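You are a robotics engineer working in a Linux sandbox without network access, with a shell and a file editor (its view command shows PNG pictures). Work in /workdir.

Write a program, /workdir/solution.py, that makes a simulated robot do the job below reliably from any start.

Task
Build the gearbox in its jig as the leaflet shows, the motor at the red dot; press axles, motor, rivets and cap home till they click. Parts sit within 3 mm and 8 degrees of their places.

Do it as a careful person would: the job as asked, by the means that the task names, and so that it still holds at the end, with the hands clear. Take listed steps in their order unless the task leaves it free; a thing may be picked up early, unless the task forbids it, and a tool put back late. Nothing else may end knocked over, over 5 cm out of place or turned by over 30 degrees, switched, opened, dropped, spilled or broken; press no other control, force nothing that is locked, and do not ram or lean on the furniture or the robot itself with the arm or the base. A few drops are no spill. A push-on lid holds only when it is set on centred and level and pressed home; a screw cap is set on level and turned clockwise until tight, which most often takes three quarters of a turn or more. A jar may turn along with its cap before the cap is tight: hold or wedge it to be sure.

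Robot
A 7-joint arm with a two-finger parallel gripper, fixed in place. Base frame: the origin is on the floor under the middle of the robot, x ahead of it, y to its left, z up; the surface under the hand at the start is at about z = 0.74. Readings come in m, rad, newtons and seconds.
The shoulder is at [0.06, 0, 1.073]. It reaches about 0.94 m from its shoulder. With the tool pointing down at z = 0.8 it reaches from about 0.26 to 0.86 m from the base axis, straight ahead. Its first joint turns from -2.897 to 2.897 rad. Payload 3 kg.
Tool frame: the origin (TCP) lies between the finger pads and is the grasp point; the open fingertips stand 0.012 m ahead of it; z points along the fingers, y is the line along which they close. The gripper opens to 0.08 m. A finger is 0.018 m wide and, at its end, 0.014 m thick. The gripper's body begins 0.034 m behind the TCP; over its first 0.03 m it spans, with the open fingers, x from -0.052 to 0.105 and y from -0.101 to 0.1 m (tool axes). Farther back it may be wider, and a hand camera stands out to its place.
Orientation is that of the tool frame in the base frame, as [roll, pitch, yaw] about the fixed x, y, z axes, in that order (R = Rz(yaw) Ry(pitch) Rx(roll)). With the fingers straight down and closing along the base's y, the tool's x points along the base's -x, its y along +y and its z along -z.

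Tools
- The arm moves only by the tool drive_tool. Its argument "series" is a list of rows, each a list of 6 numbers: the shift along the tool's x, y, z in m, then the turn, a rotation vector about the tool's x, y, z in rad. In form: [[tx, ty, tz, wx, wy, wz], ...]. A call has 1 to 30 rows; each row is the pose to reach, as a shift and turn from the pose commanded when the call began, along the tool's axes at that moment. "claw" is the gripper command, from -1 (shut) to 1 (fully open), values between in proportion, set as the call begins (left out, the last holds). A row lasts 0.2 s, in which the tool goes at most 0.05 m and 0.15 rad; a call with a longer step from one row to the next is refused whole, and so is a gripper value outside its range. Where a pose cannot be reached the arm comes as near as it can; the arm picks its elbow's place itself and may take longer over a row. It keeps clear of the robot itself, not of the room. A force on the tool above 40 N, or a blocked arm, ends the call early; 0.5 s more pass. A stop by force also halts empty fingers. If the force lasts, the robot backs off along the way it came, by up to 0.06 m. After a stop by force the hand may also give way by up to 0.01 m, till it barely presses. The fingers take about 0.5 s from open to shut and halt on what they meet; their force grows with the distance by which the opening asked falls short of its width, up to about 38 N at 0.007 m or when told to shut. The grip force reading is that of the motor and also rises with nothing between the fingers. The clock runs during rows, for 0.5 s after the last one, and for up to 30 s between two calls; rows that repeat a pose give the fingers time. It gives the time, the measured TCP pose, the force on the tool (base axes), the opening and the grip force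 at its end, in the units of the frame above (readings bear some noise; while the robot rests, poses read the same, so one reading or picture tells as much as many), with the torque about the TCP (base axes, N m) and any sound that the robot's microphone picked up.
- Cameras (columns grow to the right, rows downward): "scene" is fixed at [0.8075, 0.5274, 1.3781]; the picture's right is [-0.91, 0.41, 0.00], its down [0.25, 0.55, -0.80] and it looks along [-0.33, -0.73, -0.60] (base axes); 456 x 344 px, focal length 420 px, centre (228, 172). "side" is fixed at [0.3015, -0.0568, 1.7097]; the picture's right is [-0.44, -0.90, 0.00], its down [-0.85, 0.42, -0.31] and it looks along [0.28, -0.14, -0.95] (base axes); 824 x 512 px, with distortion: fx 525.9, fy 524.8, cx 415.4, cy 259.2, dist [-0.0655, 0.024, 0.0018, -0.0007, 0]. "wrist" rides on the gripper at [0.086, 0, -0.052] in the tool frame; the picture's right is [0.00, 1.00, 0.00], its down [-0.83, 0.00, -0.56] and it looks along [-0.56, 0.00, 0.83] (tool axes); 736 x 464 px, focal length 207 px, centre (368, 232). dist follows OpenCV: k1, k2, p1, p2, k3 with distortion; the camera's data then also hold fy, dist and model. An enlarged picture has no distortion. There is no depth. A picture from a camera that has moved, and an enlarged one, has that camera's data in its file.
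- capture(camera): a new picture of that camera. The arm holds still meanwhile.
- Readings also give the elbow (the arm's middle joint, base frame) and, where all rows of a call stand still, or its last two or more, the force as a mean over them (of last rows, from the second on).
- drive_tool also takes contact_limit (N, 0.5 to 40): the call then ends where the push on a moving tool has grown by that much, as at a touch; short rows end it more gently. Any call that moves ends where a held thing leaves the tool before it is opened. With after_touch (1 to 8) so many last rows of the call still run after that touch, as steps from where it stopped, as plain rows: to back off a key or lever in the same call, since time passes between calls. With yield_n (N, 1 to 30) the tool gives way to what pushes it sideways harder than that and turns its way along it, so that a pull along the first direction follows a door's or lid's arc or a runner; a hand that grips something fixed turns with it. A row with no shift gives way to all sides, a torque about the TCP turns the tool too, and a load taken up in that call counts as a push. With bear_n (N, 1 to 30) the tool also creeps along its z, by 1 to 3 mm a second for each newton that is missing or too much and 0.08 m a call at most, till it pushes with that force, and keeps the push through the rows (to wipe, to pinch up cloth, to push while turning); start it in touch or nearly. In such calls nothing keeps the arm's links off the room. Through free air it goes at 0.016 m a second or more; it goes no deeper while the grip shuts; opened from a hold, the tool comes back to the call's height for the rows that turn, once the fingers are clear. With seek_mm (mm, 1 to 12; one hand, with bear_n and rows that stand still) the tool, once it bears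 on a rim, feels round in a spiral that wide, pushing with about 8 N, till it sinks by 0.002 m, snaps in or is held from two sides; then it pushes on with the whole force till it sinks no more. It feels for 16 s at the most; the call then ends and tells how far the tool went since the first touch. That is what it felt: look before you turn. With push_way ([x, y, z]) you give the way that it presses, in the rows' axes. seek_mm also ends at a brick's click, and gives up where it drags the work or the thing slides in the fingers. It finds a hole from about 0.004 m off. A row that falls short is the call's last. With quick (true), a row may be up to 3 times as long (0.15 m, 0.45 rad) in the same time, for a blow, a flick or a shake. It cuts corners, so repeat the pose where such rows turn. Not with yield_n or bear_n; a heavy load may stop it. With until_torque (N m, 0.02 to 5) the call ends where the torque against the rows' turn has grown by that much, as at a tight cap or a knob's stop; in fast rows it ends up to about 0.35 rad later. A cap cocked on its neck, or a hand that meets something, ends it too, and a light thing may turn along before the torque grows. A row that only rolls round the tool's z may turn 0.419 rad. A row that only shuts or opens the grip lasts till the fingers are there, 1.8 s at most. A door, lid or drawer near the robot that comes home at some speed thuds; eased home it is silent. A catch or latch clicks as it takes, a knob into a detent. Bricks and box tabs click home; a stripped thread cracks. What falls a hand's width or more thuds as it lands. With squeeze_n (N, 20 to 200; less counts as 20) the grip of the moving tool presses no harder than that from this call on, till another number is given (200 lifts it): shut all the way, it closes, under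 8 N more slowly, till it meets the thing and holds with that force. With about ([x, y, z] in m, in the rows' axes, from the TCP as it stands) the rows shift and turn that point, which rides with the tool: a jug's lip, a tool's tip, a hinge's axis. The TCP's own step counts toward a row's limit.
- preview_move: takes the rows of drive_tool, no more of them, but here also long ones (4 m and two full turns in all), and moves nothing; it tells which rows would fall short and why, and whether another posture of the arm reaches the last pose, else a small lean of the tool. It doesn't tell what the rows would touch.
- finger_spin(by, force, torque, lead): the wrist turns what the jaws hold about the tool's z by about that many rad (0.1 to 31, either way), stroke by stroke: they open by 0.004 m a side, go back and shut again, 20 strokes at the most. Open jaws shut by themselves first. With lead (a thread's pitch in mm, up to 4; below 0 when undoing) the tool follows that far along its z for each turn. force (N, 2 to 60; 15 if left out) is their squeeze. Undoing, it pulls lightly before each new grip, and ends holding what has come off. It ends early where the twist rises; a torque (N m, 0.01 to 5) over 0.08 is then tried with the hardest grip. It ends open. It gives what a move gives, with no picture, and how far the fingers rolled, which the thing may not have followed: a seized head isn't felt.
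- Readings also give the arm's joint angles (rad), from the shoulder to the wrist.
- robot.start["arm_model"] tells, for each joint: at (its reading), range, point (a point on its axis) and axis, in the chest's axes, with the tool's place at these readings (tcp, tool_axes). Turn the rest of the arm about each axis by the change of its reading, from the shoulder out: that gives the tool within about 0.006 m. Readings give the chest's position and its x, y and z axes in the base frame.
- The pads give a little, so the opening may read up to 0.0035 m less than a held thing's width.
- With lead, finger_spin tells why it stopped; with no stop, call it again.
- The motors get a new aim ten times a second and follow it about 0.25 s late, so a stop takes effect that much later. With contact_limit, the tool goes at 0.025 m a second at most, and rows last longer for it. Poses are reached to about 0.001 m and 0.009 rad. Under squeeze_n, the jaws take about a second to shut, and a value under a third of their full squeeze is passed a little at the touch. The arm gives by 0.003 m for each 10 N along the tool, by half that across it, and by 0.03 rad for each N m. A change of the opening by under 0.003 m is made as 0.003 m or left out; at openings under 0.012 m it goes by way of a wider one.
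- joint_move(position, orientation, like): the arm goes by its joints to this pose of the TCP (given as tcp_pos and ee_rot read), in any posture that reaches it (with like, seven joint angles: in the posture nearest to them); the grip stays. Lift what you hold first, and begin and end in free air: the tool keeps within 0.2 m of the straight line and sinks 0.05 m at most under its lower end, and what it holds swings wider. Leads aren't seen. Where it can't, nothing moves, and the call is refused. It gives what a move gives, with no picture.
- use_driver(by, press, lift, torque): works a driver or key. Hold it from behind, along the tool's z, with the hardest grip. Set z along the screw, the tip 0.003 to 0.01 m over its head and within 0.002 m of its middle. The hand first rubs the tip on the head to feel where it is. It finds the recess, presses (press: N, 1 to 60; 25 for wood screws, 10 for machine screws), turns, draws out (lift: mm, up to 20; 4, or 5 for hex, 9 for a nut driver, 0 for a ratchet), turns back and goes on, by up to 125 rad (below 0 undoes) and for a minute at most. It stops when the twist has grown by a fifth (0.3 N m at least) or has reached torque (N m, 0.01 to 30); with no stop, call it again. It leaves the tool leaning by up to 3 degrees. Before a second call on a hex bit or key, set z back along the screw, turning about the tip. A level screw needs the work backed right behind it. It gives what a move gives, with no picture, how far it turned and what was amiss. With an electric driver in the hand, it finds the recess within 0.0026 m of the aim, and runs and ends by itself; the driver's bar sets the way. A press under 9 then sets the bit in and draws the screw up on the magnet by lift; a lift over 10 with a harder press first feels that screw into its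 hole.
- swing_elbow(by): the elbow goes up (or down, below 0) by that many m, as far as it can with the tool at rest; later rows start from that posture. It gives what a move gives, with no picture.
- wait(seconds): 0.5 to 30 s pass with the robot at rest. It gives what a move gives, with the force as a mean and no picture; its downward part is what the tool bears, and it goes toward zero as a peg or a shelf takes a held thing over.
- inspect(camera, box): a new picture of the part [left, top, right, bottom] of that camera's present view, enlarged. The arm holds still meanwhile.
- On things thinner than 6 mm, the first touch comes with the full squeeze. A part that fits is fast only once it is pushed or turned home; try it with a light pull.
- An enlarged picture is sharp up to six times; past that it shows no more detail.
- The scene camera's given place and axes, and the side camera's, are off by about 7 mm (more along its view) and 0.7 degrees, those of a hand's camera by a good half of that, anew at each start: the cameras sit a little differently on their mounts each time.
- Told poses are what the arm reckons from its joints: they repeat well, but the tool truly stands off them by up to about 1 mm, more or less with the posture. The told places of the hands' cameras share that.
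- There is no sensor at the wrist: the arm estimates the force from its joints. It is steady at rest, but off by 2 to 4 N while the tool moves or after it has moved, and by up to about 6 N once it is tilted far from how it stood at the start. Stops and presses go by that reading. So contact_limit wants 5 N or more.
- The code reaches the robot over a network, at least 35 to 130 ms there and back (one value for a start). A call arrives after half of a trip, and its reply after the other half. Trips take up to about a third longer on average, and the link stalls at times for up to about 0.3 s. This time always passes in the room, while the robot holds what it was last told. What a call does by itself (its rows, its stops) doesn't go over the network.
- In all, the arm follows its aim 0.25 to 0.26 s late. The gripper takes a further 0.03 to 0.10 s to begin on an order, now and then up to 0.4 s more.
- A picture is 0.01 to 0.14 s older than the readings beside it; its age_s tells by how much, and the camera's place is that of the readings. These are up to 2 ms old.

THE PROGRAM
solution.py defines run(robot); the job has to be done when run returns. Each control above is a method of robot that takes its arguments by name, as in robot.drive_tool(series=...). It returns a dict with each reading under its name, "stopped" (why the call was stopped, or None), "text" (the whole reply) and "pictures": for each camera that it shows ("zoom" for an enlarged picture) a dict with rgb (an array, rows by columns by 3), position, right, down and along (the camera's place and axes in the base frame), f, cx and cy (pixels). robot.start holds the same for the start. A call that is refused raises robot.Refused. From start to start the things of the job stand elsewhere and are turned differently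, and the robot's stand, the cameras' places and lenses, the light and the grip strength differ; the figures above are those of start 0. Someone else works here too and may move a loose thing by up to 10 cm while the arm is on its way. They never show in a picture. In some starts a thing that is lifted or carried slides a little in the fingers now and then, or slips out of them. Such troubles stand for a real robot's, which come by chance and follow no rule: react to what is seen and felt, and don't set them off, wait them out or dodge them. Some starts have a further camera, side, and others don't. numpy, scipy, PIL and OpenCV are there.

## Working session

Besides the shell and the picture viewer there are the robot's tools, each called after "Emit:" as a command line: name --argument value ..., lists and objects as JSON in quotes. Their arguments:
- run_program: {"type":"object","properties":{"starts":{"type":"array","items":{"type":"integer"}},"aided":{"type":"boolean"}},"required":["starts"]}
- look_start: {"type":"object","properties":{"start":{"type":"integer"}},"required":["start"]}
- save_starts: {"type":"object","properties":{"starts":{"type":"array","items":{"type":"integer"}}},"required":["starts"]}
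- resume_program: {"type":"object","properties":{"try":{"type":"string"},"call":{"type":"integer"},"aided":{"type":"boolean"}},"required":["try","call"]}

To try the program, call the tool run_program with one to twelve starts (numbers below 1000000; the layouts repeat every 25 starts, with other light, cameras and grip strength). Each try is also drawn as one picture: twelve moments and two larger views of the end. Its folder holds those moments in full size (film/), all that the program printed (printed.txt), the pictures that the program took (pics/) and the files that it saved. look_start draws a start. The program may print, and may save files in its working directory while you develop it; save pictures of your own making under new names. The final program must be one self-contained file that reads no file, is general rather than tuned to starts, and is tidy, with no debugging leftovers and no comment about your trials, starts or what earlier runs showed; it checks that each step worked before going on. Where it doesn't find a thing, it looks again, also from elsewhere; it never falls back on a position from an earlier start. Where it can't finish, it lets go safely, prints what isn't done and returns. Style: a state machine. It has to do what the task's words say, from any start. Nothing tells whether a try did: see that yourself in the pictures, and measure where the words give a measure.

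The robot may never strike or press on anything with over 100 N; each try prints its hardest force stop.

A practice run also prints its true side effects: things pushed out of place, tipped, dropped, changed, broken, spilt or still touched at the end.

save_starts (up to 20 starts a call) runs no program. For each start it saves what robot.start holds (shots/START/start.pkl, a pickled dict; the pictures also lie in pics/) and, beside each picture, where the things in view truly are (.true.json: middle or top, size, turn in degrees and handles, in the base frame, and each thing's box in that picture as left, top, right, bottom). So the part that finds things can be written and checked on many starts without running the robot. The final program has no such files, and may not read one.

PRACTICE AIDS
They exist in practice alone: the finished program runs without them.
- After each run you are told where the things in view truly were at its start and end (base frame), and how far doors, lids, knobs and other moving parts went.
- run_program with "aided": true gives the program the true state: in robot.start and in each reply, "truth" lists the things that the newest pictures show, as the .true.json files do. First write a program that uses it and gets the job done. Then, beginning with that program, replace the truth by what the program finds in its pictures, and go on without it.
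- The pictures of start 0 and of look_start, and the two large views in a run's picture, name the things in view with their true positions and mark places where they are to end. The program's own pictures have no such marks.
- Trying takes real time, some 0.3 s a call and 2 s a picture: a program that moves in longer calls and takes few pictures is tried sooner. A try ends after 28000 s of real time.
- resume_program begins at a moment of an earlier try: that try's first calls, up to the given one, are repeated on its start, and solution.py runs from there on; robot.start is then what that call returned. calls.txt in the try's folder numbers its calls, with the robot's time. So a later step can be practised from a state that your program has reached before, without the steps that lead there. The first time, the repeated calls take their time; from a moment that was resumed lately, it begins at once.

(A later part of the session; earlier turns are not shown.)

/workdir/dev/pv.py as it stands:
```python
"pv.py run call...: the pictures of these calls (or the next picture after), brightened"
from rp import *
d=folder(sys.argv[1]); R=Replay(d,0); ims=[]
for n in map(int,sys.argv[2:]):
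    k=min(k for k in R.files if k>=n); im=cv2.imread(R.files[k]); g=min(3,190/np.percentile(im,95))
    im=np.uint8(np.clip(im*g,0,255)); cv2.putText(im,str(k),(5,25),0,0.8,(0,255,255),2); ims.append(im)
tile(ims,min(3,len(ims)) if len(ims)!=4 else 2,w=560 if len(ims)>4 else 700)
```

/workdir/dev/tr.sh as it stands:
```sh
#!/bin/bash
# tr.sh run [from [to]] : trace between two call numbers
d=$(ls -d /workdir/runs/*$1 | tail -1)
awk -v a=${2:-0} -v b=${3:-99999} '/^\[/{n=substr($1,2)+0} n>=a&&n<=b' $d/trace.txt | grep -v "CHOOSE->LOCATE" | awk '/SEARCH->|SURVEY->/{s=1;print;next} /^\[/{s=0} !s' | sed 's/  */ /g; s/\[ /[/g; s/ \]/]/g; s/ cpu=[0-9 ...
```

Emit:
run_program --starts '[500,501,504,506,512,514]'

```text
start 500: the program ran to its end; ended at 1022 s after 513 calls; force stops 0; side effects: none; picture: runs/050_start500/film.png
truly, at the start (base frame, m): grey gear case middle [0.498, -0.107, 0.757], turned 71.0 degrees; white gear middle [0.76, -0.104, 0.758], turned -89.0 degrees; white gear middle [0.761, -0.154, 0.758], turned -89.0 degrees; white gear middle [0.761, -0.204, 0.758], turned -89.0 degrees; orange output gear middle [0.688, -0.258, 0.762], turned -163.0 degrees; long red sleeve middle [0.619, -0.009, 0.756], turned -57.0 degrees; middle yellow sleeve middle [0.729, -0.353, 0.752], turned -143.0 degrees; short blue sleeve middle [0.755, -0.361, 0.75], turned -95.0 degrees; blue top plate middle [0.569, -0.345, 0.75], turned -91.0 degrees; black feed roller middle [0.693, -0.087, 0.752], turned -121.0 degrees; small motor middle [0.643, -0.067, 0.751], turned 91.0 degrees; black push rivet middle [0.493, -0.217, 0.745], turned -80.0 degrees; black push rivet middle [0.812, -0.291, 0.745], turned -42.0 degrees; black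 push rivet middle [0.586, -0.424, 0.745], turned -89.0 degrees; black push rivet middle [0.406, -0.381, 0.745], turned -155.0 degrees; green shaft cap middle [0.643, -0.384, 0.75], turned -6.0 degrees
truly, at the end (base frame, m): grey gear case middle [0.422, 0.34, 0.757], turned -3.0 degrees; white gear middle [0.76, -0.104, 0.758], turned -89.0 degrees; white gear middle [0.76, -0.154, 0.758], turned -89.0 degrees; white gear middle [0.761, -0.204, 0.758], turned -89.0 degrees; orange output gear middle [0.688, -0.258, 0.762], turned -163.0 degrees; long red sleeve middle [0.455, 0.232, 0.748], turned -26.0 degrees; middle yellow sleeve middle [0.729, -0.353, 0.752], turned -143.0 degrees; short blue sleeve middle [0.755, -0.361, 0.75], turned -95.0 degrees; blue top plate middle [0.569, -0.345, 0.75], turned -91.0 degrees; black feed roller middle [0.692, -0.087, 0.752], turned -121.0 degrees; small motor middle [0.644, -0.067, 0.751], turned 91.0 degrees; black push rivet middle [0.493, -0.217, 0.745], turned -80.0 degrees; black push rivet middle [0.812, -0.291, 0.745], turned -42.0 degrees; black push rivet middle [0.508, -0.112, 0.745], turned 0.0 degrees; black push rivet middle [0.406, -0.381, 0.745], turned -155.0 degrees; green shaft cap middle [0.643, -0.384, 0.75], turned -6.0 degrees
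Not built in: case, axle, white gear, white gear, white gear, output gear, motor, red sleeve, yellow sleeve, blue sleeve, plate, rivet, rivet, rivet, rivet, roller, cap
built 3 cpu 265 MB 338 {'SEARCH': 12, 'LOCATE': 32, 'PICK': 11, 'PRESS': 3}

start 501: the program ran to its end; ended at 1381 s after 820 calls; force stops 0; side effects: none; picture: runs/050_start501/film.png
truly, at the start (base frame, m): grey gear case middle [0.462, 0.252, 0.757], turned -137.0 degrees; white gear middle [0.656, 0.511, 0.758], turned -45.0 degrees; white gear middle [0.691, 0.476, 0.758], turned -45.0 degrees; white gear middle [0.727, 0.44, 0.758], turned -45.0 degrees; orange output gear middle [0.762, 0.405, 0.77], turned -45.0 degrees; long red sleeve middle [0.837, 0.356, 0.754], turned 160.0 degrees; middle yellow sleeve middle [0.633, 0.411, 0.752], turned -148.0 degrees; short blue sleeve middle [0.723, 0.324, 0.75], turned 23.0 degrees; blue top plate middle [0.71, 0.185, 0.75], turned -47.0 degrees; black feed roller middle [0.604, 0.181, 0.746], turned 57.0 degrees; small motor middle [0.584, 0.56, 0.748], turned -15.0 degrees; black push rivet middle [0.653, 0.147, 0.745], turned -164.0 degrees; black push rivet middle [0.536, 0.422, 0.746], turned -148.0 degrees; black push rivet middle [0.356, 0.448, 0.745], turned -130.0 degrees; black push rivet middle [0.591, 0.315, 0.745], turned -152.0 degrees; green shaft cap middle [0.86, 0.216, 0.744], turned 169.0 degrees
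truly, at the end (base frame, m): grey gear case middle [0.44, 0.508, 0.765], turned -45.0 degrees; white gear middle [0.419, 0.529, 0.762], turned 15.0 degrees; white gear middle [0.436, 0.512, 0.766], turned 16.0 degrees; white gear middle [0.453, 0.495, 0.77], turned 1.0 degrees; orange output gear middle [0.47, 0.478, 0.786], turned -44.0 degrees; long red sleeve middle [0.419, 0.529, 0.773], turned -106.0 degrees; middle yellow sleeve middle [0.436, 0.512, 0.775], turned -75.0 degrees; short blue sleeve middle [0.453, 0.495, 0.777], turned -15.0 degrees; blue top plate middle [0.44, 0.508, 0.783], turned -44.0 degrees; black feed roller middle [0.47, 0.478, 0.791], turned 84.0 degrees; steel axle middle [0.453, 0.495, 0.769], turned 15.0 degrees; small motor middle [0.402, 0.545, 0.772], turned 135.0 degrees; black push rivet middle [0.498, 0.48, 0.784], turned -29.0 degrees; black push rivet middle [0.412, 0.565, 0.784], turned 49.0 degrees; black push rivet middle [0.382, 0.535, 0.784], turned -147.0 degrees; black push rivet middle [0.468, 0.45, 0.784], turned 0.0 degrees
The gearbox is built.
built 20 cpu 237 MB 314 {'SEARCH': 6, 'LOCATE': 34, 'PICK': 36, 'PRESS': 10}

start 504: the program ran to its end; ended at 1384 s after 699 calls; force stops 1, the hardest at 40 N; side effects: none; picture: runs/050_start504/film.png
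truly, at the start (base frame, m): grey gear case middle [0.337, 0.323, 0.757], turned 146.0 degrees; white gear middle [0.656, 0.511, 0.758], turned -45.0 degrees; white gear middle [0.691, 0.476, 0.758], turned -45.0 degrees; white gear middle [0.727, 0.44, 0.758], turned -45.0 degrees; orange output gear middle [0.796, 0.328, 0.762], turned 87.0 degrees; long red sleeve middle [0.535, 0.553, 0.748], turned 19.0 degrees; middle yellow sleeve middle [0.803, 0.189, 0.746], turned -141.0 degrees; short blue sleeve middle [0.593, 0.537, 0.744], turned 48.0 degrees; blue top plate middle [0.649, 0.152, 0.75], turned -41.0 degrees; black feed roller middle [0.816, 0.398, 0.751], turned 86.0 degrees; small motor middle [0.555, 0.381, 0.748], turned 83.0 degrees; black push rivet middle [0.841, 0.256, 0.745], turned 148.0 degrees; black push rivet middle [0.874, 0.267, 0.745], turned 89.0 degrees; black push rivet middle [0.544, 0.506, 0.745], turned -168.0 degrees; black push rivet middle [0.774, 0.444, 0.746], turned 46.0 degrees; green shaft cap middle [0.579, 0.309, 0.744], turned -35.0 degrees
truly, at the end (base frame, m): grey gear case middle [0.346, 0.364, 0.76], turned 150.0 degrees; white gear middle [0.655, 0.511, 0.758], turned -45.0 degrees; white gear middle [0.691, 0.475, 0.758], turned -45.0 degrees; white gear middle [0.726, 0.44, 0.758], turned -45.0 degrees; orange output gear middle [0.796, 0.328, 0.762], turned 87.0 degrees; long red sleeve middle [0.535, 0.553, 0.748], turned 19.0 degrees; middle yellow sleeve middle [0.803, 0.189, 0.746], turned -141.0 degrees; short blue sleeve middle [0.593, 0.537, 0.744], turned 48.0 degrees; blue top plate middle [0.649, 0.152, 0.75], turned -41.0 degrees; black feed roller middle [0.816, 0.398, 0.751], turned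 85.0 degrees; small motor middle [0.555, 0.381, 0.748], turned 83.0 degrees; black push rivet middle [0.841, 0.256, 0.745], turned 148.0 degrees; black push rivet middle [0.874, 0.267, 0.745], turned 89.0 degrees; black push rivet middle [0.544, 0.506, 0.745], turned -168.0 degrees; black push rivet middle [0.773, 0.445, 0.746], turned 95.0 degrees; green shaft cap middle [0.579, 0.309, 0.744], turned -35.0 degrees
Not built in: case, axle, white gear, white gear, white gear, output gear, motor, red sleeve, yellow sleeve, blue sleeve, plate, rivet, rivet, rivet, rivet, roller, cap
built 3 cpu 349 MB 347 {'SEARCH': 17, 'LOCATE': 29, 'PICK': 13, 'PRESS': 3}

start 506: the program ran to its end; ended at 3233 s after 1676 calls; force stops 1, the hardest at 40 N; side effects: none; picture: runs/050_start506/film.png
truly, at the start (base frame, m): grey gear case middle [0.435, 0.009, 0.757], turned -18.0 degrees; white gear middle [0.775, -0.052, 0.758], turned -90.0 degrees; white gear middle [0.775, -0.102, 0.758], turned -90.0 degrees; white gear middle [0.775, -0.152, 0.758], turned -90.0 degrees; orange output gear middle [0.775, -0.202, 0.77], turned -90.0 degrees; long red sleeve middle [0.739, -0.057, 0.754], turned -73.0 degrees; middle yellow sleeve middle [0.521, -0.327, 0.746], turned -129.0 degrees; short blue sleeve middle [0.542, -0.038, 0.744], turned -16.0 degrees; blue top plate middle [0.583, -0.271, 0.75], turned -91.0 degrees; black feed roller middle [0.792, -0.301, 0.752], turned 94.0 degrees; small motor middle [0.696, 0.023, 0.748], turned -124.0 degrees; black push rivet middle [0.641, -0.243, 0.751], turned -77.0 degrees; black push rivet middle [0.587, -0.146, 0.745], turned 50.0 degrees; black push rivet middle [0.826, -0.144, 0.745],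 turned -138.0 degrees; black push rivet middle [0.765, 0.056, 0.745], turned -110.0 degrees; green shaft cap middle [0.4, -0.134, 0.744], turned 111.0 degrees
truly, at the end (base frame, m): grey gear case middle [0.62, 0.098, 0.765], turned -90.0 degrees; white gear middle [0.62, 0.08, 0.77], turned 98.0 degrees; white gear middle [0.621, 0.104, 0.766], turned 8.0 degrees; white gear middle [0.621, 0.128, 0.762], turned -29.0 degrees; orange output gear middle [0.62, 0.056, 0.786], turned -75.0 degrees; long red sleeve middle [0.62, 0.128, 0.773], turned -143.0 degrees; middle yellow sleeve middle [0.62, 0.104, 0.775], turned -23.0 degrees; short blue sleeve middle [0.62, 0.08, 0.777], turned 65.0 degrees; blue top plate middle [0.621, 0.098, 0.783], turned -90.0 degrees; black feed roller middle [0.621, 0.056, 0.791], turned 135.0 degrees; steel axle middle [0.62, 0.08, 0.769], turned -30.0 degrees; small motor middle [0.62, 0.151, 0.772], turned 90.0 degrees; black push rivet middle [0.641, 0.158, 0.784], turned 31.0 degrees; black push rivet middle [0.599, 0.037, 0.784], turned -110.0 degrees; black push rivet middle [0.641, 0.037, 0.784], turned -165.0 degrees; black push rivet middle [0.599, 0.158, 0.784], turned 161.0 degrees
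The gearbox is built.
built 20 cpu 798 MB 353 {'SEARCH': 26, 'LOCATE': 76, 'PICK': 67, 'PRESS': 10}

start 512: the program ran to its end; ended at 1800 s after 1003 calls; force stops 0; side effects: none; picture: runs/050_start512/film.png
truly, at the start (base frame, m): grey gear case middle [0.449, -0.096, 0.757], turned 165.0 degrees; white gear middle [0.775, -0.002, 0.758], turned -90.0 degrees; white gear middle [0.775, -0.052, 0.758], turned -90.0 degrees; white gear middle [0.775, -0.102, 0.758], turned -90.0 degrees; orange output gear middle [0.775, -0.152, 0.77], turned -90.0 degrees; long red sleeve middle [0.673, -0.325, 0.748], turned 163.0 degrees; middle yellow sleeve middle [0.818, -0.194, 0.745], turned 92.0 degrees; short blue sleeve middle [0.549, -0.12, 0.744], turned -145.0 degrees; blue top plate middle [0.574, -0.241, 0.75], turned -95.0 degrees; black feed roller middle [0.708, -0.21, 0.752], turned -124.0 degrees; small motor middle [0.728, 0.017, 0.754], turned 49.0 degrees; black push rivet middle [0.718, -0.351, 0.745], turned -167.0 degrees; black push rivet middle [0.639, -0.081, 0.751], turned -97.0 degrees; black push rivet middle [0.511, -0.283, 0.745], turned 75.0 degrees; green shaft cap middle [0.571, -0.074, 0.744], turned -26.0 degrees; plate rest middle [0.574, -0.241, 0.744], turned -95.0 degrees
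truly, at the end (base frame, m): grey gear case middle [0.62, 0.148, 0.765], turned -90.0 degrees; white gear middle [0.621, 0.178, 0.762], turned -45.0 degrees; white gear middle [0.621, 0.154, 0.766], turned -34.0 degrees; white gear middle [0.621, 0.13, 0.77], turned -31.0 degrees; orange output gear middle [0.62, 0.106, 0.786], turned -30.0 degrees; long red sleeve middle [0.62, 0.178, 0.773], turned -75.0 degrees; middle yellow sleeve middle [0.62, 0.154, 0.775], turned 135.0 degrees; short blue sleeve middle [0.621, 0.13, 0.777], turned -94.0 degrees; blue top plate middle [0.63, -0.044, 0.751], turned -98.0 degrees; black feed roller middle [0.708, -0.21, 0.752], turned -124.0 degrees; small motor middle [0.62, 0.201, 0.772], turned -90.0 degrees; black push rivet middle [0.718, -0.351, 0.745], turned -167.0 degrees; black push rivet middle [0.652, -0.083, 0.751], turned -2.0 degrees; black push rivet middle [0.511, -0.283, 0.745], turned 75.0 degrees; black push rivet middle [0.474, 0.203, 0.745], turned 31.0 degrees; green shaft cap middle [0.438, 0.3, 0.744], turned 33.0 degrees
Not built in: plate, rivet, rivet, rivet, rivet, roller, cap
built 13 cpu 325 MB 331 {'SEARCH': 17, 'LOCATE': 39, 'PICK': 33, 'PRESS': 5}

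start 514: the program ran to its end; ended at 1425 s after 840 calls; force stops 0; side effects: none; picture: runs/050_start514/film.png
truly, at the start (base frame, m): grey gear case middle [0.417, -0.069, 0.757], turned -84.0 degrees; white gear middle [0.775, -0.152, 0.758], turned -90.0 degrees; white gear middle [0.775, -0.202, 0.758], turned -90.0 degrees; white gear middle [0.775, -0.252, 0.758], turned -90.0 degrees; orange output gear middle [0.741, -0.402, 0.762], turned -123.0 degrees; long red sleeve middle [0.768, -0.468, 0.748], turned -105.0 degrees; middle yellow sleeve middle [0.635, -0.445, 0.746], turned 20.0 degrees; blue top plate middle [0.57, -0.373, 0.75], turned -90.0 degrees; black feed roller middle [0.705, -0.489, 0.746], turned -144.0 degrees; small motor middle [0.718, -0.152, 0.766], turned -90.0 degrees; black push rivet middle [0.611, -0.391, 0.745], turned -90.0 degrees; black push rivet middle [0.779, -0.36, 0.751], turned -162.0 degrees; black push rivet middle [0.721, -0.065, 0.745], turned 164.0 degrees; black push rivet middle [0.485, -0.219, 0.745], turned -87.0 degrees; green shaft cap middle [0.665, -0.113, 0.747], turned 9.0 degrees
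truly, at the end (base frame, m): grey gear case middle [0.62, -0.003, 0.765], turned -90.0 degrees; white gear middle [0.62, 0.027, 0.762], turned 14.0 degrees; white gear middle [0.62, 0.003, 0.766], turned -30.0 degrees; white gear middle [0.621, -0.021, 0.77], turned -120.0 degrees; orange output gear middle [0.62, -0.045, 0.786], turned -101.0 degrees; long red sleeve middle [0.62, 0.027, 0.773], turned 41.0 degrees; middle yellow sleeve middle [0.62, 0.003, 0.775], turned 155.0 degrees; short blue sleeve middle [0.62, -0.02, 0.777], turned 68.0 degrees; blue top plate middle [0.621, -0.002, 0.783], turned -90.0 degrees; black feed roller middle [0.62, -0.044, 0.791], turned -56.0 degrees; steel axle middle [0.62, -0.021, 0.769], turned -120.0 degrees; small motor middle [0.62, 0.05, 0.772], turned 91.0 degrees; black push rivet middle [0.641, -0.063, 0.784], turned -74.0 degrees; black push rivet middle [0.599, -0.063, 0.784], turned -105.0 degrees; black push rivet middle [0.599, 0.058, 0.784], turned -150.0 degrees; black push rivet middle [0.641, 0.058, 0.784], turned 16.0 degrees
The gearbox is built.
built 20 cpu 230 MB 313 {'SEARCH': 7, 'LOCATE': 33, 'PICK': 37, 'PRESS': 10}
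```

```bash
cd /workdir; python dev/an.py 050_start500 050_start504 050_start512 | cut -c1-1300
```

```text
== 050_start500 
34 red sleeve: L34(.92 t0) upright3.1,0/0 
49 case: L49(.79 t0) seat0.2,0/0 CARRY60>SEARCH INJECT60 SEARCH65 L83(.77 t12) seat1.2,11/2 
103 axle: L103(.71 t0) seat0.0,0/0 P14 * L129(.72 t0) seat0.0,0/0 CARRY140>SEARCH INJECT140 SEARCH145 L166(.53 t90)>CHOOSE L170(.52 t45)>CHOOSE L175(.54 t60)>CHOOSE L179(.72 t0) seat0.0,0/0 P15 * L206(.72 t0) seat0.0,0/0 P16 * L229(.62 t16) seat0.1,8/8 pick234>LOCATE[met=0.30 gap=9.0] L236(.30 t16)>SEARCH SEARCH240 L258(.74 t2) noplan L262(.50 t2)>CHOOSE L266(.37 t30)>CHOOSE L270(.56 t90)>CHOOSE L274(.73 t40) noplan 
279 rivet: L279(.82 t90) lying11.8,8/8 
295 axle: L295(.51 t40)>SEARCH SEARCH299 L317(.70 t90) noplan L321(.40 t77) noplan L325(.69 t90) noplan L329(.51 t90) noplan L333( t90)>CHOOSE L333(.48 t60)>CHOOSE L337(.39 t60)>CHOOSE L341(.43 t30)>SEARCH SEARCH345 CARRY352>SEARCH INJECT352 SEARCH357 L383(.69 t8) aside11.5,8/8 
398 case: L398(.14 t7)>SEARCH SEARCH402 SEARCH420 L438(.18 t8)>SEARCH SEARCH443 L462(.33 t5)>SEARCH SEARCH466 SEARCH484 L505(.19 t9)>SEARCH SEARCH510
== 050_start504 
40 case: L40(.70 t0) seat0.2,0/0 
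61 axle: L61(.70 t0) seat0.0,0/0 P14 * L87(.70 t0) seat0.0,0/0 P16 * L110(.69 t0) seat0.0,0/0 A122(h.89 d1.0 r1 g.71) P15 * L136(.69 t0) seat0.0,0/0 CARRY147>SEARCH INJECT147 SEARCH152 L170(.78 t90) holder8.5,34/56 L191(.07 t180)>SEARCH SEARCH195 L213(.41 t60)>CHOOSE L217(.53 t30)>CHOOSE L221(.63 t90) lying9.8,4/4 pick225>LOCATE[met=0.56 gap=10.1] L238(.60 t90) lying10.8,0/0 pick242>LOCATE[met=0.74 gap=10.1] L254(.68 t90) noplan L258(.66 t90) lying9.7,0/0 pick262>LOCATE[met=0.55 row 1: the forc gap=10.1] L273( t90)>SEARCH SEARCH273 CARRY281>SEARCH INJECT281 SEARCH286 
324 case: L324(.68 t0) seat0.3,0/0 
346 axle: L346(.25 t90)>SEARCH SEARCH350 L368(.74 t25) noplan L372(.73 t19) noplan CARRY385>SEARCH INJECT385 SEARCH390 SEARCH426 
462 case: L462(.74 t0)>CHOOSE SEARCH466 
487 axle: L487(.39 t30)>CHOOSE L491(.47 t30)>CHOOSE L496(.46 t30)>CHOOSE L501(.40 t90)>SEARCH SEARCH505 L523(.40 t45)>CHOOSE L527(.36 t30)>CHOOSE L531(.38 t30)>CHOOSE L535(.38 t30)>SEARCH SEARCH539 CARRY548>SEARCH INJECT548 SEARCH556 SEARCH590 SEARCH612 
633 case: L633(.27 t6)>SEARCH SEARCH638 SEARCH657 SEARCH675 L693(.28 t6)>SEARCH SEARCH698
== 050_start512 
42 case: L42(.73 t0) seat0.1,0/0 CARRY53>SEARCH INJECT53 SEARCH58 L76(.75 t9) seat0.3,5/5 
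96 axle: L96(.67 t0) seat0.0,0/0 P18 * L119(.68 t0) seat0.0,0/0 P18 * L142(.69 t0) seat0.0,0/0 P17 * L165(.70 t0) seat0.0,0/0 CARRY176>SEARCH INJECT176 SEARCH181 L199(.78 t90) lying9.9,0/0 L218(.87 t90) holder7.1,48/42 L239(.69 t0) seat0.0,0/0 P15 * 
262 white gear: L262(.84 t0) seat0.6,0/0 L282(.81 t0) seat0.6,0/0 CARRY293>SEARCH INJECT293 SEARCH298 L319(.85 t0) seat0.6,0/0 L339(.81 t0) seat0.6,0/0 
359 output gear: L359(.77 t0) seat0.0,0/0 CARRY370>SEARCH INJECT370 SEARCH375 L393(.71 t33) upright3.5,16/17 L408(.81 t0) seat0.0,0/0 
428 motor: L428(.78 t90) holder6.2,48/42 L446(.60 t0) seat0.8,0/0 CARRY457>SEARCH INJECT457 SEARCH462 L480(.70 t90) seat7.2,30/60 C(0.1 0.9 0.6) home1.5,0/0 P16 * 
514 red sleeve: L514(.92 t0) seat0.2,8/8 CARRY526>SEARCH SEARCH528 L546(.90 t90) upright7.4,30/50 CARRY558>SEARCH INJECT558 SEARCH563 L584(.86 t90) lying9.5,0/0 L599(.90 t90) seat9.0,48/42 
619 yellow sleeve: L619(.82 t91) upright7.5,45/34 CARRY634>SEARCH INJECT634 SEARCH644 SEARCH665 L683(.86 t90) lying10.1,20/20 L698(.84 t90) upright10.1,50/28 L713(.89 t0) seat0.0,0/0 
733 blue sleeve: L733(.87 t0) seat0.2,0/0 CARRY744>SEARCH SEARCH746 L764(.90 t0) seat0.2,0/0 
784 rivet: L784(.80 t180) lying11.2,30/45 
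800 plate: L800(.85 t0) seat0.3,4/4 CARRY812>SEARCH INJECT812 SEARCH817 
835 rivet: L835(.46 t90)>SEARCH SEARCH839 
857 plate: L857(.83 t21) noplan 
861 cap: L861(.91 t0) upright3.2,0/0 
876 plate: L876(.85 t21) shove2.8,33/33 SHOVE880>SEARCH SEARCH885 L906(.85 t21) shove2.8,33/33 SHOVE910>SEARCH SEARCH915 L936(.85 t21) shove2.8,33/33 SHOVE940>SEARCH SEARCH945 L963(.86 t20) shove2.8,33/33 SHOVE967>SEARCH SEARCH972 L993(.86 t21) shove2.8,33/33 SHOVE997>SEARCH SEARCH1002
```

```bash
cd /workdir/dev && W=230 ./tr.sh 050_start500 140 300 | grep -v "fit axle\|register\|hand \|ALIGN\|INSERT\|PRESS\|#" | cut -c1-230 | head -60; python pv.py 050_start500 167 231 237 259 275 319
```

```text
[140] CARRY->SEARCH axle b=[-267.79 -78.23 55.91] t0 t=254
 INJECT at 8/13
[145] SEARCH->CHOOSE axle b=[-267.79 -78.23 55.91] t0 axle[-54 -58 22]; axle[-18 -58 22]; plate[113 -139 11]; output gear[27 -20 23].86; white gear[-25 55 18].73; white gear[-125 55 18].72; white gear[-74 56 18].72; roller[-143 -1
[166] LOCATE->CHOOSE axle b=[-199.82 -96.49 9.5] t90 t=301
 identify axle score=0.53 d=[-1.89 -0.73 0.] tilt=90
[170] LOCATE->CHOOSE axle b=[-327.62 78.3 29.23] t45 t=312
 identify axle score=0.52 d=[-16.12 -8.33 -3.11] tilt=16
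[175] LOCATE->CHOOSE axle b=[-314.47 69.33 40.55] t60 t=321
 identify axle score=0.54 d=[-1.21 -1.73 1.78] tilt=97
[179] LOCATE->PLAN axle b=[-53.94 -58.49 22.86] t0 t=332
 identify axle score=0.72 d=[-0.49 -0.06 0.36] tilt=0
[183] PLAN->PICK axle b=[-53.94 -58.49 22.86] t0 goal=seat cost=0.0 w=3.0 rough=False tilt 0->0 lift=0.0 mid=[-0. 0. 15.5] t=332
[183] PICK->CARRY axle b=[-53.94 -58.49 22.86] t0 gap=2.3 t=347
[202] RELEASE->CHECK axle b=[-284.54 -82.3 29.31] t0 seat[0.25 0.58 0.16] t=368
[204] CHECK->CHOOSE axle b=[-284.62 -82.53 28.73] t0 seat[0. 0. 0.] t=368
[206] LOCATE->PLAN axle b=[-17.94 -58.34 22.83] t0 t=374
 identify axle score=0.72 d=[-0.34 -0.06 0.33] tilt=0
[210] PLAN->PICK axle b=[-17.94 -58.34 22.83] t0 goal=seat cost=0.0 w=3.0 rough=False tilt 0->0 lift=0.0 mid=[-0. 0. 15.5] t=374
[210] PICK->CARRY axle b=[-17.94 -58.34 22.83] t0 gap=2.3 t=388
[225] RELEASE->CHECK axle b=[-260.56 -82.53 29.52] t0 seat[0.41 0.78 0.17] t=405
[227] CHECK->CHOOSE axle b=[-260.62 -82.93 28.74] t0 seat[0. 0. 0.] t=405
[229] LOCATE->PLAN axle b=[-464.97 -249.96 15.91] t16 t=414
 identify axle score=0.62 d=[-10.46 1.39 -11.31] tilt=16
[234] PLAN->PICK axle b=[-464.97 -249.96 15.91] t16 goal=seat cost=0.1 w=3.0 rough=False tilt 8->8 lift=0.0 mid=[1.56 -0. 17.46] t=414
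[234] PICK->LOCATE axle b=[-464.97 -249.96 15.91] t16 gap=9.0 t=424
[236] LOCATE->SEARCH axle b=[-464.97 -249.96 15.91] t16 t=428
 identify axle score=0.30 d=[6.63 1.95 -4.15] tilt=28
[240] SEARCH->CHOOSE axle b=[-464.97 -249.96 15.91] t16 plate[113 -139 11]; output gear[27 -20 23].86; white gear[-25 55 18].73; white gear[-125 55 18].72; white gear[-74 56 18].72; roller[-143 -12 12].96; cap[153 -66 11].99; red 
[258] LOCATE->PLAN axle b=[-340.9 -98.7 16.41] t2 t=471
 identify axle score=0.74 d=[2.39 9.77 3.08] tilt=2
[262] PLAN->LOCATE axle b=[-340.9 -98.7 16.41] t2 t=471
[262] LOCATE->CHOOSE axle b=[-340.9 -98.7 16.41] t2 t=490
 identify axle score=0.50 d=[-11.61 5.74 3.88] tilt=11
[266] LOCATE->CHOOSE axle b=[-463.4 -239.53 12.25] t30 t=498
 identify axle score=0.37 d=[-4.65 2.88 -2.49] tilt=22
[270] LOCATE->CHOOSE axle b=[-199.83 -97.87 10.66] t90 t=506
 identify axle score=0.56 d=[-0.91 -0.69 -1.14] tilt=90
[274] LOCATE->PLAN axle b=[-312.3 66.67 28.74] t40 t=518
 identify axle score=0.73 d=[-6.48 -15.38 0.49] tilt=40
[279] PLAN->LOCATE rivet b=[192.44 -123.39 4.08] t90 t=518
[279] LOCATE->PLAN rivet b=[191.58 -124.38 4.99] t90 t=539
 identify rivet score=0.82 d=[-1.01 0.85 0.41] tilt=90
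[283] PLAN->PICK rivet b=[191.58 -124.38 4.99] t90 goal=lying cost=11.8 w=16.0 rough=False tilt 8->8 lift=5.4 mid=[1.77 -0. 8.82] t=539
[283] PICK->CARRY rivet b=[191.58 -124.38 4.99] t90 gap=15.2 t=557
 fit rivet met=0.95 d=[-0.26 -0.33 0.13] r=[0. -0.03 0.08]
[293] RELEASE->CHOOSE rivet b=[-121.37 -197.74 5.72] t90 t=567
[295] LOCATE->SEARCH axle b=[-312.3 66.67 28.74] t40 t=574
 identify axle score=0.51 d=[4.96 -15.2 -4.96] tilt=45
[299] SEARCH->CHOOSE axle b=[-312.3 66.67 28.74] t40 plate[113 -139 11]; output gear[27 -20 23].86; white gear[-25 55 18].73; white gear[-125 55 18].72; white gear[-74 56 18].72; roller[-143 -12 12].96; cap[153 -66 11].99; red sle
```

View /workdir/m.png

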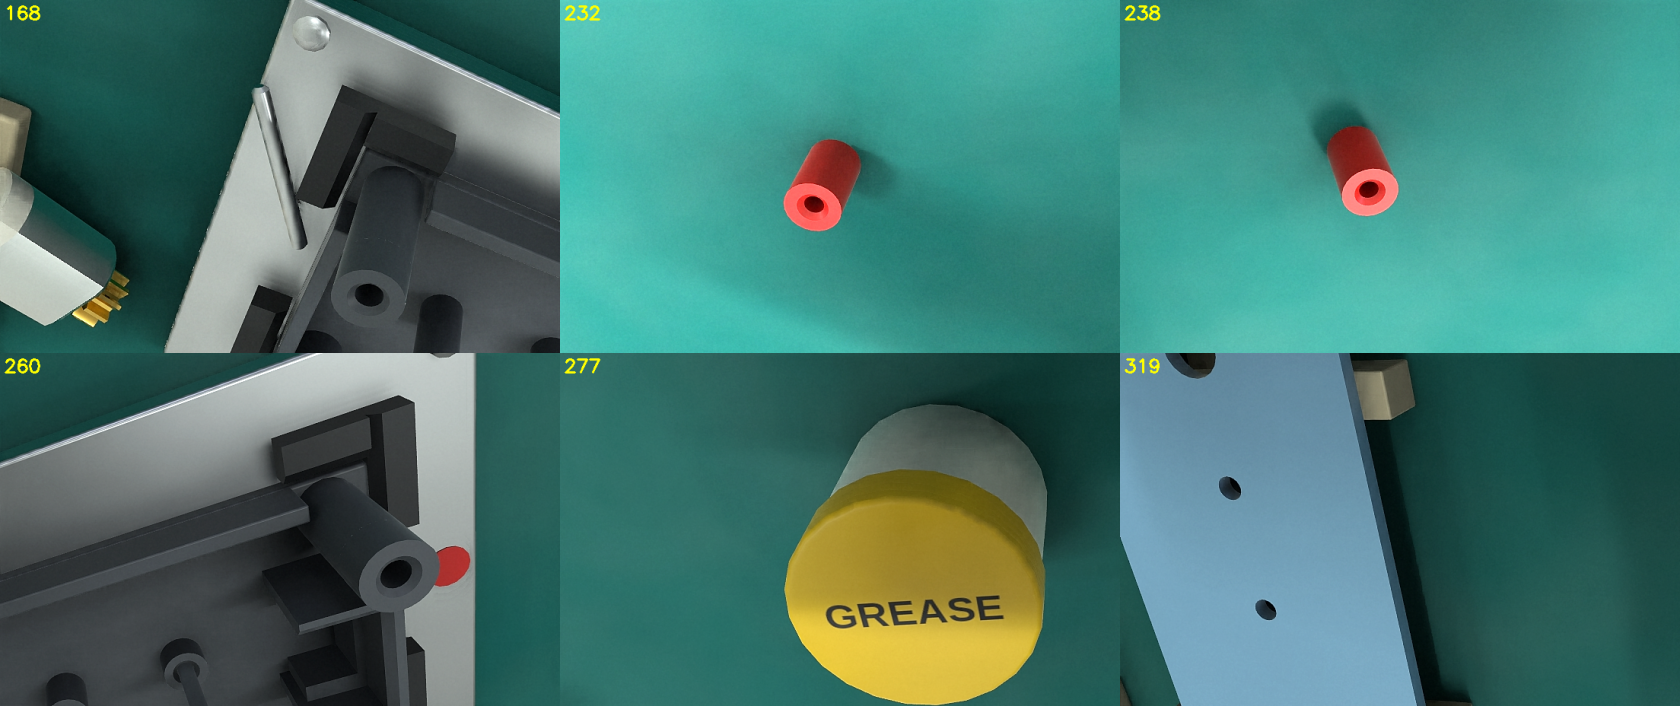

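```bash
cd /workdir && cat src/h_find.py | cut -c1-170
```

```text
# ---------------------------------------------------------------- finding large things

FIELD = (-560, 360), (-520, 260)        # the part of the bench that is searched, in mm from where the board first lay


def grid(T, xs, ys, cell, z=0.0):
    """Points over a rectangle that is given in mm in the frame T."""
    x, y = np.meshgrid(np.arange(*xs, cell), np.arange(*ys, cell))
    return apply(T, np.dstack([x, y, 0 * x + z]) * MM)


def shares(views, masks, points):
    """In what share of the views that show them the points lie in the masks."""
    total, count = 0.0, 0.01
    for view, mask in zip(views, masks):
        pixels = view.project(points)
        shown = view.holds(pixels)
        total, count = total + shown * sample(mask.astype(np.float32), pixels), count + shown
    return (total / count).astype(np.float32)


def best_rectangle(inside, around, halves, cell, step):
    """Where a rectangle best fills one map and is framed by another: score, row and column, angle."""
    reach = int((math.hypot(*halves) + 30) / cell)
    x, y = np.meshgrid(*[np.arange(-reach, reach + 1) * cell] * 2)
    best = (-np.inf,)
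    for angle in np.arange(0, 180, step) * DEG:
        outside = np.maximum(np.abs(x * math.cos(angle) + y * math.sin(angle)) - halves[0],
                             np.abs(y * math.cos(angle) - x * math.sin(angle)) - halves[1])
        score = sum(cv2.filter2D(values, -1, (kernel / kernel.sum()).astype(np.float32), borderType=cv2.BORDER_CONSTANT)
                    for values, kernel in ((inside, outside < 0), (around, (outside > 0) & (outside < 20))))
        best = max(best, (float(score.max()), np.unravel_index(score.argmax(), score.shape), angle))
    return best


def spot_board(views, frame, xs, ys, cell, step):
    """The beige board on its green mat, with its y pointing away from the robot: a score up to 2 and a pose."""
    points = grid(frame, xs, ys, cell, 4)
    colours = [chroma(view.rgb) for view in views]
    beige = shares(views, [(r > -0.03) & (r < 0.3) & (b > -0.5) & (b < -0.12) & (v > 60) for r, b, v in colours], points)
    mat = shares(views, [(r < -0.45) & (b > -0.35) & (b < 0.15) for r, b, _ in colours], points)
    score, index, angle = best_rectangle(1.2 * beige, 0.8 * (mat - beige), (155, 85), cell, step)
    x, y, _ = points[index]
    angle += heading(frame)
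    return score, flat_pose(x, y, TABLE, angle + math.pi * (np.cross(direction(angle), (x, y, 0))[2] < 0))


def spot_slab(kind, views, field, others):
    """The jig, the case or the plate: the share of its edges that were met, and its pose."""
    level, rise = {JIG: (8, 0), CASE: (8, 0), PLATE: (12, 9)}[kind]
    points = grid(field, *FIELD, 3, level)
    inside = shares(views, [evidence(view, kind.shape.colours[0], others).clip(0) for view in views], points)
    _, index, angle = best_rectangle(inside, -inside, kind.shape.corners.max(0)[:2] / MM, 3, 4)
    fits = []
    for turn in (0, math.pi):
        T = flat_pose(*points[index][:2], field[2, 3] + rise * MM, heading(field) + angle + turn)
        T, _ = fit_pose(views, kind, T, (6, 6, 6, 0.01, 0.01, 5), (4, 2.5, 1.5))
        lean = 0.01 if kind is JIG else 3
        T, met = fit_pose(views, kind, T, (2, 2, 2, lean, lean, 2), (1.5, 1, 0.6, 0.4))
        dot = shares(views, [view.mask("red") for view in views], at(T, *RED_DOT)[None, None]).item() if kind is JIG else 0
        fits.append((met + dot, met, T))
    return max(fits, key=first)[1:]


def spot_pot(views, field):
    """The grease pot, found by its lid: the share of its edges that were met, and its pose."""
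    points = grid(field, *FIELD, 3, POT.height)
    lid = cv2.GaussianBlur(shares(views, [view.mask("yellow") for view in views], points), (0, 0), 4)
    T = pose(points[np.unravel_index(lid.argmax(), lid.shape)] - EZ * POT.height * MM)
    return fit_pose(views, POT, T, (5, 5, 0.01, 0.01, 0.01, 0.01), (4, 2.5, 1.5, 1))[::-1]


class Clutter:
    """How high everything stands that is not of the kit: the wall, the leaflet, jars and other jigs."""
    CELL = 4

    def __init__(self, views, field, things, least, earlier=None):
        """What is narrower than least (mm) and not known is left out: it may be a part.

        Where the views don't reach, an earlier map holds on.
        """
        self.field = field
        points = grid(field, *FIELD, self.CELL)
        y = apply(inv(field), points)[..., 1] / MM
        blocks = [block for thing in things for block in thing.blocks]
        mats = [cv2.medianBlur(view.mask("mat"), 3) for view in views]
        ground = [mat + view.covered(blocks, 4) > 0 for mat, view in zip(mats, views)]
        seen = cv2.erode(np.uint8(shares(views, [np.ones_like(mat) for mat in mats], points) > 0.5), disc(4))
        last_seen = np.maximum.accumulate(seen * np.arange(len(seen))[:, None])
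        free = np.take_along_axis(shares(views, ground, points), last_seen, 0)
        blocked = cv2.morphologyEx(np.uint8(free < 0.15), cv2.MORPH_OPEN, disc(2))
        blocked *= cv2.dilate(cv2.morphologyEx(blocked, cv2.MORPH_OPEN, disc(least / self.CELL / 2)), disc(6))
        heights = blocked * 120.0
        for z in range(114, 0, -6):
            heights[(blocked > 0) & (shares(views, ground, points + EZ * z * MM) > 0.15)] = z
        whole = cv2.morphologyEx(blocked, cv2.MORPH_CLOSE, disc(3))
        broad = cv2.dilate(cv2.morphologyEx(whole, cv2.MORPH_OPEN, disc(11)), disc(6)) * blocked
        leaning = np.cumsum(broad * (y > -100), axis=0) * self.CELL / math.tan(LEAFLET_LEAN)
        heights = np.where(broad, np.where(y > 85, np.minimum(leaning + 4, 400), 20), heights)
        outline = np.zeros_like(blocked)
        fill_hull(outline, np.argwhere(cv2.erode(np.uint8(shares(views, mats, points) > 0.6), disc(2)))[:, ::-1])
        nearest = ndimage.distance_transform_edt(1 - outline, return_distances=False, return_indices=True)
        rows, columns = np.indices(outline.shape) - nearest
        wall = broad * (columns > np.maximum(0.5 * np.abs(rows), 1))
        heights[cv2.morphologyEx(wall, cv2.MORPH_OPEN, disc(3)) > 0] = 400
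        self.heights = np.float32(np.where(seen, heights * MM, earlier.heights) if earlier else heights * MM)

    def cells(self, points):
        return (apply(inv(self.field), points)[..., :2] / MM - (FIELD[0][0], FIELD[1][0])) / self.CELL

    def at(self, points):
        cells = self.cells(points).astype(np.float32)
        return cv2.remap(self.heights, cells[..., 0], cells[..., 1], cv2.INTER_NEAREST, borderMode=cv2.BORDER_REPLICATE)

    def near(self, point):
        return self.at(point + circle(12)[None] * 12 * MM).any()

    def mark(self, view):
        """Tells a view which of its pixels show clutter, where a part is unlikely."""
        pixels = np.dstack(np.meshgrid(*[np.arange(1.5, size, 4) for size in view.size]))
        hit = sum(self.at(view.on_level(pixels, self.field[2, 3] + z)) > z for z in np.arange(0, 50, 8) * MM)
        view.weight = 1 - 0.65 * np.float32(cv2.resize(cv2.dilate(np.uint8(hit), disc(2)), view.size) > 0)
        return view


# ---------------------------------------------------------------- finding small parts

PATCH = 96


def evidence(view, colours, others, centre=None):
    """1 where a view shows the colours and -1 where not; 0 where other things explain either."""
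    blocks = [pair for thing in others for pair in zip(thing.blocks, thing.kind.shape.colours)]
    blocks.sort(key=lambda pair: pair[0][:, 2].max())
    alike = view.covered([block for block, _ in blocks], 2, [bool(set(shown) & set(colours)) for _, shown in blocks])
    before = [block for block, _ in blocks if centre is not None and block[:, 2].max() > centre[2] - 3 * MM
              and np.linalg.norm((block - view.eye)[:, :2], axis=1).min() < distance(centre[:2], view.eye[:2])]
    hand = view.covered([apply(T, block) for shape, T in view.hand if shape is FINGER for block in shape.blocks], 2)
    mask = view.thin[0] if "thin" in colours else view.mask(*colours)
    shown = mask * ~alike
    if "thin" in colours:
        mask = np.maximum(mask, view.thin[1])
        shown = np.maximum(shown, view.thin[1] * (1 - view.mask("dark")) * ~view.outlined(others, 1.3 * MM))
    return (shown * view.weight - (1 - mask) * ~view.covered(before)) * ~hand


class Patch:
    """A small square of a view round a place, in which poses of a part are scored by its colours and edges."""

    def __init__(self, view, kind, centre, reach, others):
        self.view, self.kind, self.centre = view, kind, centre
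        self.cell = (2 * (kind.radius + reach) + 6 * MM) / PATCH
        self.scale = (centre - view.eye) @ view.pose[:3, 2] / (view.f * self.cell)
        self.origin = view.project(centre) - PATCH / 2 / self.scale
        self.paints = sorted(set(kind.shape.colours) - {MIRROR}) + [MIRROR]
        layers = []
        for colours in self.paints[:-1]:
            shown = self.cut(evidence(view, colours, others, centre))
            layers += [shown, np.maximum(shown, 0)]
        level = np.log(self.cut(view.light, cv2.BORDER_REPLICATE) + 0.004)
        dx, dy = (cv2.Sobel(level, -1, *order) / 8 for order in ((1, 0), (0, 1)))
        power = (dx ** 2 + dy ** 2).sum(2)
        weight = 1 / (power + 0.002 + 4 * np.percentile(power, 30))
        layers += [cv2.GaussianBlur(part.sum(2) * weight, (0, 0), 0.8) for part in (dx ** 2 - dy ** 2, 2 * dx * dy)]
        self.layers = np.array(layers, np.float32)
        self.spectra = fft.rfft2(self.layers)

    def cut(self, image, border=cv2.BORDER_CONSTANT):
        if self.scale < 0.7:
            image = cv2.blur(image, (2 * int(0.5 / self.scale) + 1,) * 2)
        warp = np.column_stack([np.eye(2), -self.origin]) * self.scale
        return cv2.warpAffine(image, warp, (PATCH, PATCH), borderMode=border)

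    def pixels(self, points):
        return (self.view.project(points) - self.origin) * self.scale

    def kernels(self, T):
        shape = self.kind.shape
        drawn = np.zeros((PATCH, PATCH), np.uint8)
        blocks = [(apply(T, block), colours) for block, colours in zip(shape.blocks, shape.colours)]
        for block, colours in sorted(blocks, key=lambda b: -distance(b[0].mean(0), self.view.eye)):
            fill_hull(drawn, self.pixels(block), 1 + self.paints.index(colours))
        if self.kind.glint and abs(T[2, 2]) < 0.75:
            x, half, *ends = self.kind.glint
            streak = [at(pose(T[:3, 3], frame_along(T[:3, 2], EZ)), x, side * half, z) for side in SIDES for z in ends]
            fill_hull(drawn, self.pixels(streak), 1 + self.paints.index(shape.colours[0]))
        weights = np.array([(drawn == i).sum() for i in range(1, len(self.paints))]) ** 0.5
        kernels = []
        for i, weight in enumerate(weights):
            inside = (drawn == i + 1).astype(np.uint8)
            rim = (cv2.dilate(inside, disc(3 * MM / self.cell)) - inside) * (drawn != len(self.paints))
            share = weight / max(weights.sum(), 1)
            kernels += [inside * share / max(inside.sum(), 1), rim * -0.8 * share / max(rim.sum(), 1)]
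        _, pixels, normals = seen_edges(self.view, shape, T, hand=False)
        cells = np.round((pixels - self.origin) * self.scale).astype(int).clip(0, PATCH - 1) @ (1, PATCH)
        for part in (normals[:, 0] ** 2 - normals[:, 1] ** 2, 2 * normals[:, 0] * normals[:, 1]):
            kernels.append(np.bincount(cells, part, PATCH ** 2).reshape(PATCH, PATCH) / (len(cells) + 1))
        return np.array(kernels, np.float32)

    def colour_score(self, T):
        return float((self.kernels(T) * self.layers)[:-2].sum())

    def shifts(self, points):
        """For places of the part's middle, the indices into what scores() gives."""
        return np.round(self.pixels(points) - PATCH / 2).astype(int) % PATCH @ (1, PATCH)

    def scores(self, T):
        return fft.irfft2((self.spectra * fft.rfft2(self.kernels(T)).conj()).sum(0), (PATCH, PATCH)).ravel()


def attitudes(kind, leaning):
    """Turns in which a part may rest, each with a penalty for being unusual."""
    for tilt in np.arange(0, 91 if kind.flips or kind.shelf and not leaning else 181, 15 if kind is AXLE else 22.5 if leaning else 90):
        count = max(round((48 if kind is AXLE else 16 if tilt != 90 else 24) * math.sin(tilt * DEG)), 1 if kind.round else 12)
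        rolls = (0, 30, 90, 150) if leaning and not kind.round and 0 < tilt < 180 else (0,)
        for turn, roll in itertools.product(np.arange(count) * 2 * math.pi / count, rolls):
            if turn < math.pi or not (kind.flips and tilt == 90):
                yield rot(EZ * turn) @ rot(EY * tilt * DEG) @ rot(EZ * roll * DEG), 0.04 * ((tilt % 90 != 0) + (roll != 0) + (tilt > 100))


def about_middle(kind, middle, R):
    return pose(middle - R[:, 2] * kind.height / 2 * MM, R)


def neighbours(kind, T):
    """Poses near to one, which a fit may have taken for it."""
    middle, axes = at(T, z=kind.height / 2), frame_along(T[:3, 2], -EZ)
    for side, axis in itertools.product(SIDES, axes.T):
        yield moved(T, side * axis * 2.5 * MM)
    turns = [axes[:, 0] * 15, axes[:, 1] * 20] + [axes[:, 2] * roll for roll in (18, 40, 80) if not kind.round]
    for side, turn in itertools.product(SIDES, turns):
        yield about_middle(kind, middle, rot(side * turn * DEG) @ T[:3, :3])


def identify(kind, centre, views, others, floor, expected=None, close=True):
    """How a small part rests near a place: a score up to 1, and its pose."""
    reach = 12 * MM + 0.4 * kind.radius if close else 6 * MM + 0.7 * kind.radius
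    others = [thing for thing in others if thing.kind.length or thing.kind is BOARD or thing.kind is JIG
              or distance(thing.middle, centre) < 0.1]
    patches = [Patch(view, kind, centre, reach, others) for view in views]
    steps = np.arange(-reach, reach, patches[0].cell * 1.5)
    places = centre + np.stack(np.meshgrid(steps, steps, steps), -1).reshape(-1, 3)
    places = places[np.linalg.norm(places - centre, axis=1) < reach]
    shifts = [patch.shifts(places) for patch in patches]
    guesses = []
    for R, penalty in attitudes(kind, close):
        T = about_middle(kind, centre, R)
        score = sum(patch.scores(T)[index] for patch, index in zip(patches, shifts)) / len(patches) - penalty
        score -= places[:, 2] < centre[2] + floor - apply(T, kind.shape.corners)[:, 2].min() - 3 * MM
        guesses.append((score.max(), about_middle(kind, places[score.argmax()], R)))
    guesses.sort(key=lambda guess: -guess[0])
    if not close:
        return guesses[0][0] / 1.6, guesses[0][1]
    starts = [] if expected is None else [expected]
    for _, T in guesses:
        if all(angle_between(T[:3, 2], other[:3, 2]) > 20 * DEG or other is expected for other in starts):
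            starts.append(T)
    solids = [thing.solid for thing in others]

    def fitted(T, lean=12.0, bonus=0.0):
        streak = int(kind is AXLE and abs(T[2, 2]) < 0.75)
        spread = np.array((2, 2, 2, lean, lean, 12)) / (1 + streak)
        T, met = fit_pose(views, kind, T, spread, (1.2, 0.8, 0.5, 0.35, 0.25)[streak:], solids)
        by_edges, by_colours = (0.35, 0.65) if streak else (0.75, 0) if kind is AXLE else (0.6, 0.4)
        return by_edges * met + by_colours * np.mean([patch.colour_score(T) for patch in patches]) + bonus, T

    best, before = max(map(fitted, starts[:4]), key=first), 0.0
    if best[0] < 0.75:
        best = max(best, *map(fitted, starts[4:10]), key=first)
    while max(before + 0.015, 0.3) < best[0] < 0.75:
        before, best = best[0], max(best, *map(fitted, neighbours(kind, best[1])), key=first)
    plumb = settled(kind, best[1], 15)
    if kind is AXLE and abs(best[1][2, 2]) < 0.6:
        level = about_middle(kind, at(plumb, z=kind.height / 2), frame_along(plumb[:3, 2] * (1, 1, 0)))
        return max(best, fitted(level, 0.01, 0.07), key=first)
    return max(best, fitted(plumb, 0.01, 0.02), key=first) if abs(plumb[2, 2]) > 0.9999 else best


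def likely_places(kind, views, field, others, levels, count):
    """The places where the views agree best on a part's colours."""
    colours = kind.shape.colours[0]
    masks = [evidence(view, colours, others).clip(0) for view in views]
    pinions = [evidence(view, kind.shape.colours[-1], others).clip(0) for view in views if kind is MOTOR]
    size = {AXLE: 1.5, GEAR: 12, OUTPUT: 12}.get(kind, 0.3 * min(kind.width, kind.height))
    maps = []
    for z in levels:
        share = shares(views, masks, grid(field, *FIELD, 1.5, z))
        score = cv2.GaussianBlur(share ** 2, (0, 0), size / 1.5) - 0.8 * cv2.GaussianBlur(share, (0, 0), kind.radius / MM)
        if pinions:
            brass = shares(views, pinions, grid(field, *FIELD, 1.5, z))
            score = np.maximum(score, cv2.GaussianBlur(brass ** 2, (0, 0), 1.5) - cv2.GaussianBlur(brass, (0, 0), 8))
        maps.append(score)
    best, level = np.max(maps, 0), np.argmax(maps, 0)
    for _ in range(count):
        row, column = np.unravel_index(best.argmax(), best.shape)
        if best[row, column] < 0.05:
            return
        yield at(field, FIELD[0][0] + 1.5 * column, FIELD[1][0] + 1.5 * row, levels[level[row, column]])
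        cv2.circle(best, (int(column), int(row)), round(kind.radius / MM / 1.5) + 1, 0, -1)


def nearest_views(views, point, count):
    shown = [view for view in views if view.holds(view.project(point), 15)]
    return sorted(shown, key=lambda view: distance(view.eye, point))[:count]


def find_parts(kind, count, views, field, others, levels, doubted, last_seen=None):
    """The likeliest parts of a small kind in views of the whole field, best first.

    Doubted places count for less, and so do those far from where a mislaid part was last seen.
    """
    found = []
    for place in likely_places(kind, views, field, others, levels, 2 * count + 8):
        near = nearest_views(views, place, 3)
        if near:
            score, T = identify(kind, place, near, others, field[2, 3], close=False)
            middle = at(T, z=kind.height / 2)
            doubts = (len(near) < 2) + sum(distance(middle, other) < kind.radius + 4 * MM for other in doubted)
            covered = any(other.kind.width and other.hides(middle[None], middle + EZ)[0] for other in others)
            axis = apply(T, np.outer(np.linspace(0, kind.height * MM, 7), EZ))[None]
            weight = np.mean([sample(view.weight, view.project(axis)) for view in near])
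            if last_seen is not None:
                weight *= 0.6 + 0.4 * math.exp(-(distance(middle[:2], last_seen[:2]) / 0.1) ** 2)
            if score > 0.15 and not covered:
                found.append(Thing(kind, T, min(score, 0.99) * weight * 0.55 ** doubts))
    chosen = []
    for part in sorted(found, key=lambda part: -part.score):
        if all(distance(part.middle, other.middle) > 1.1 * kind.radius for other in chosen):
            chosen.append(part)
    return chosen
```

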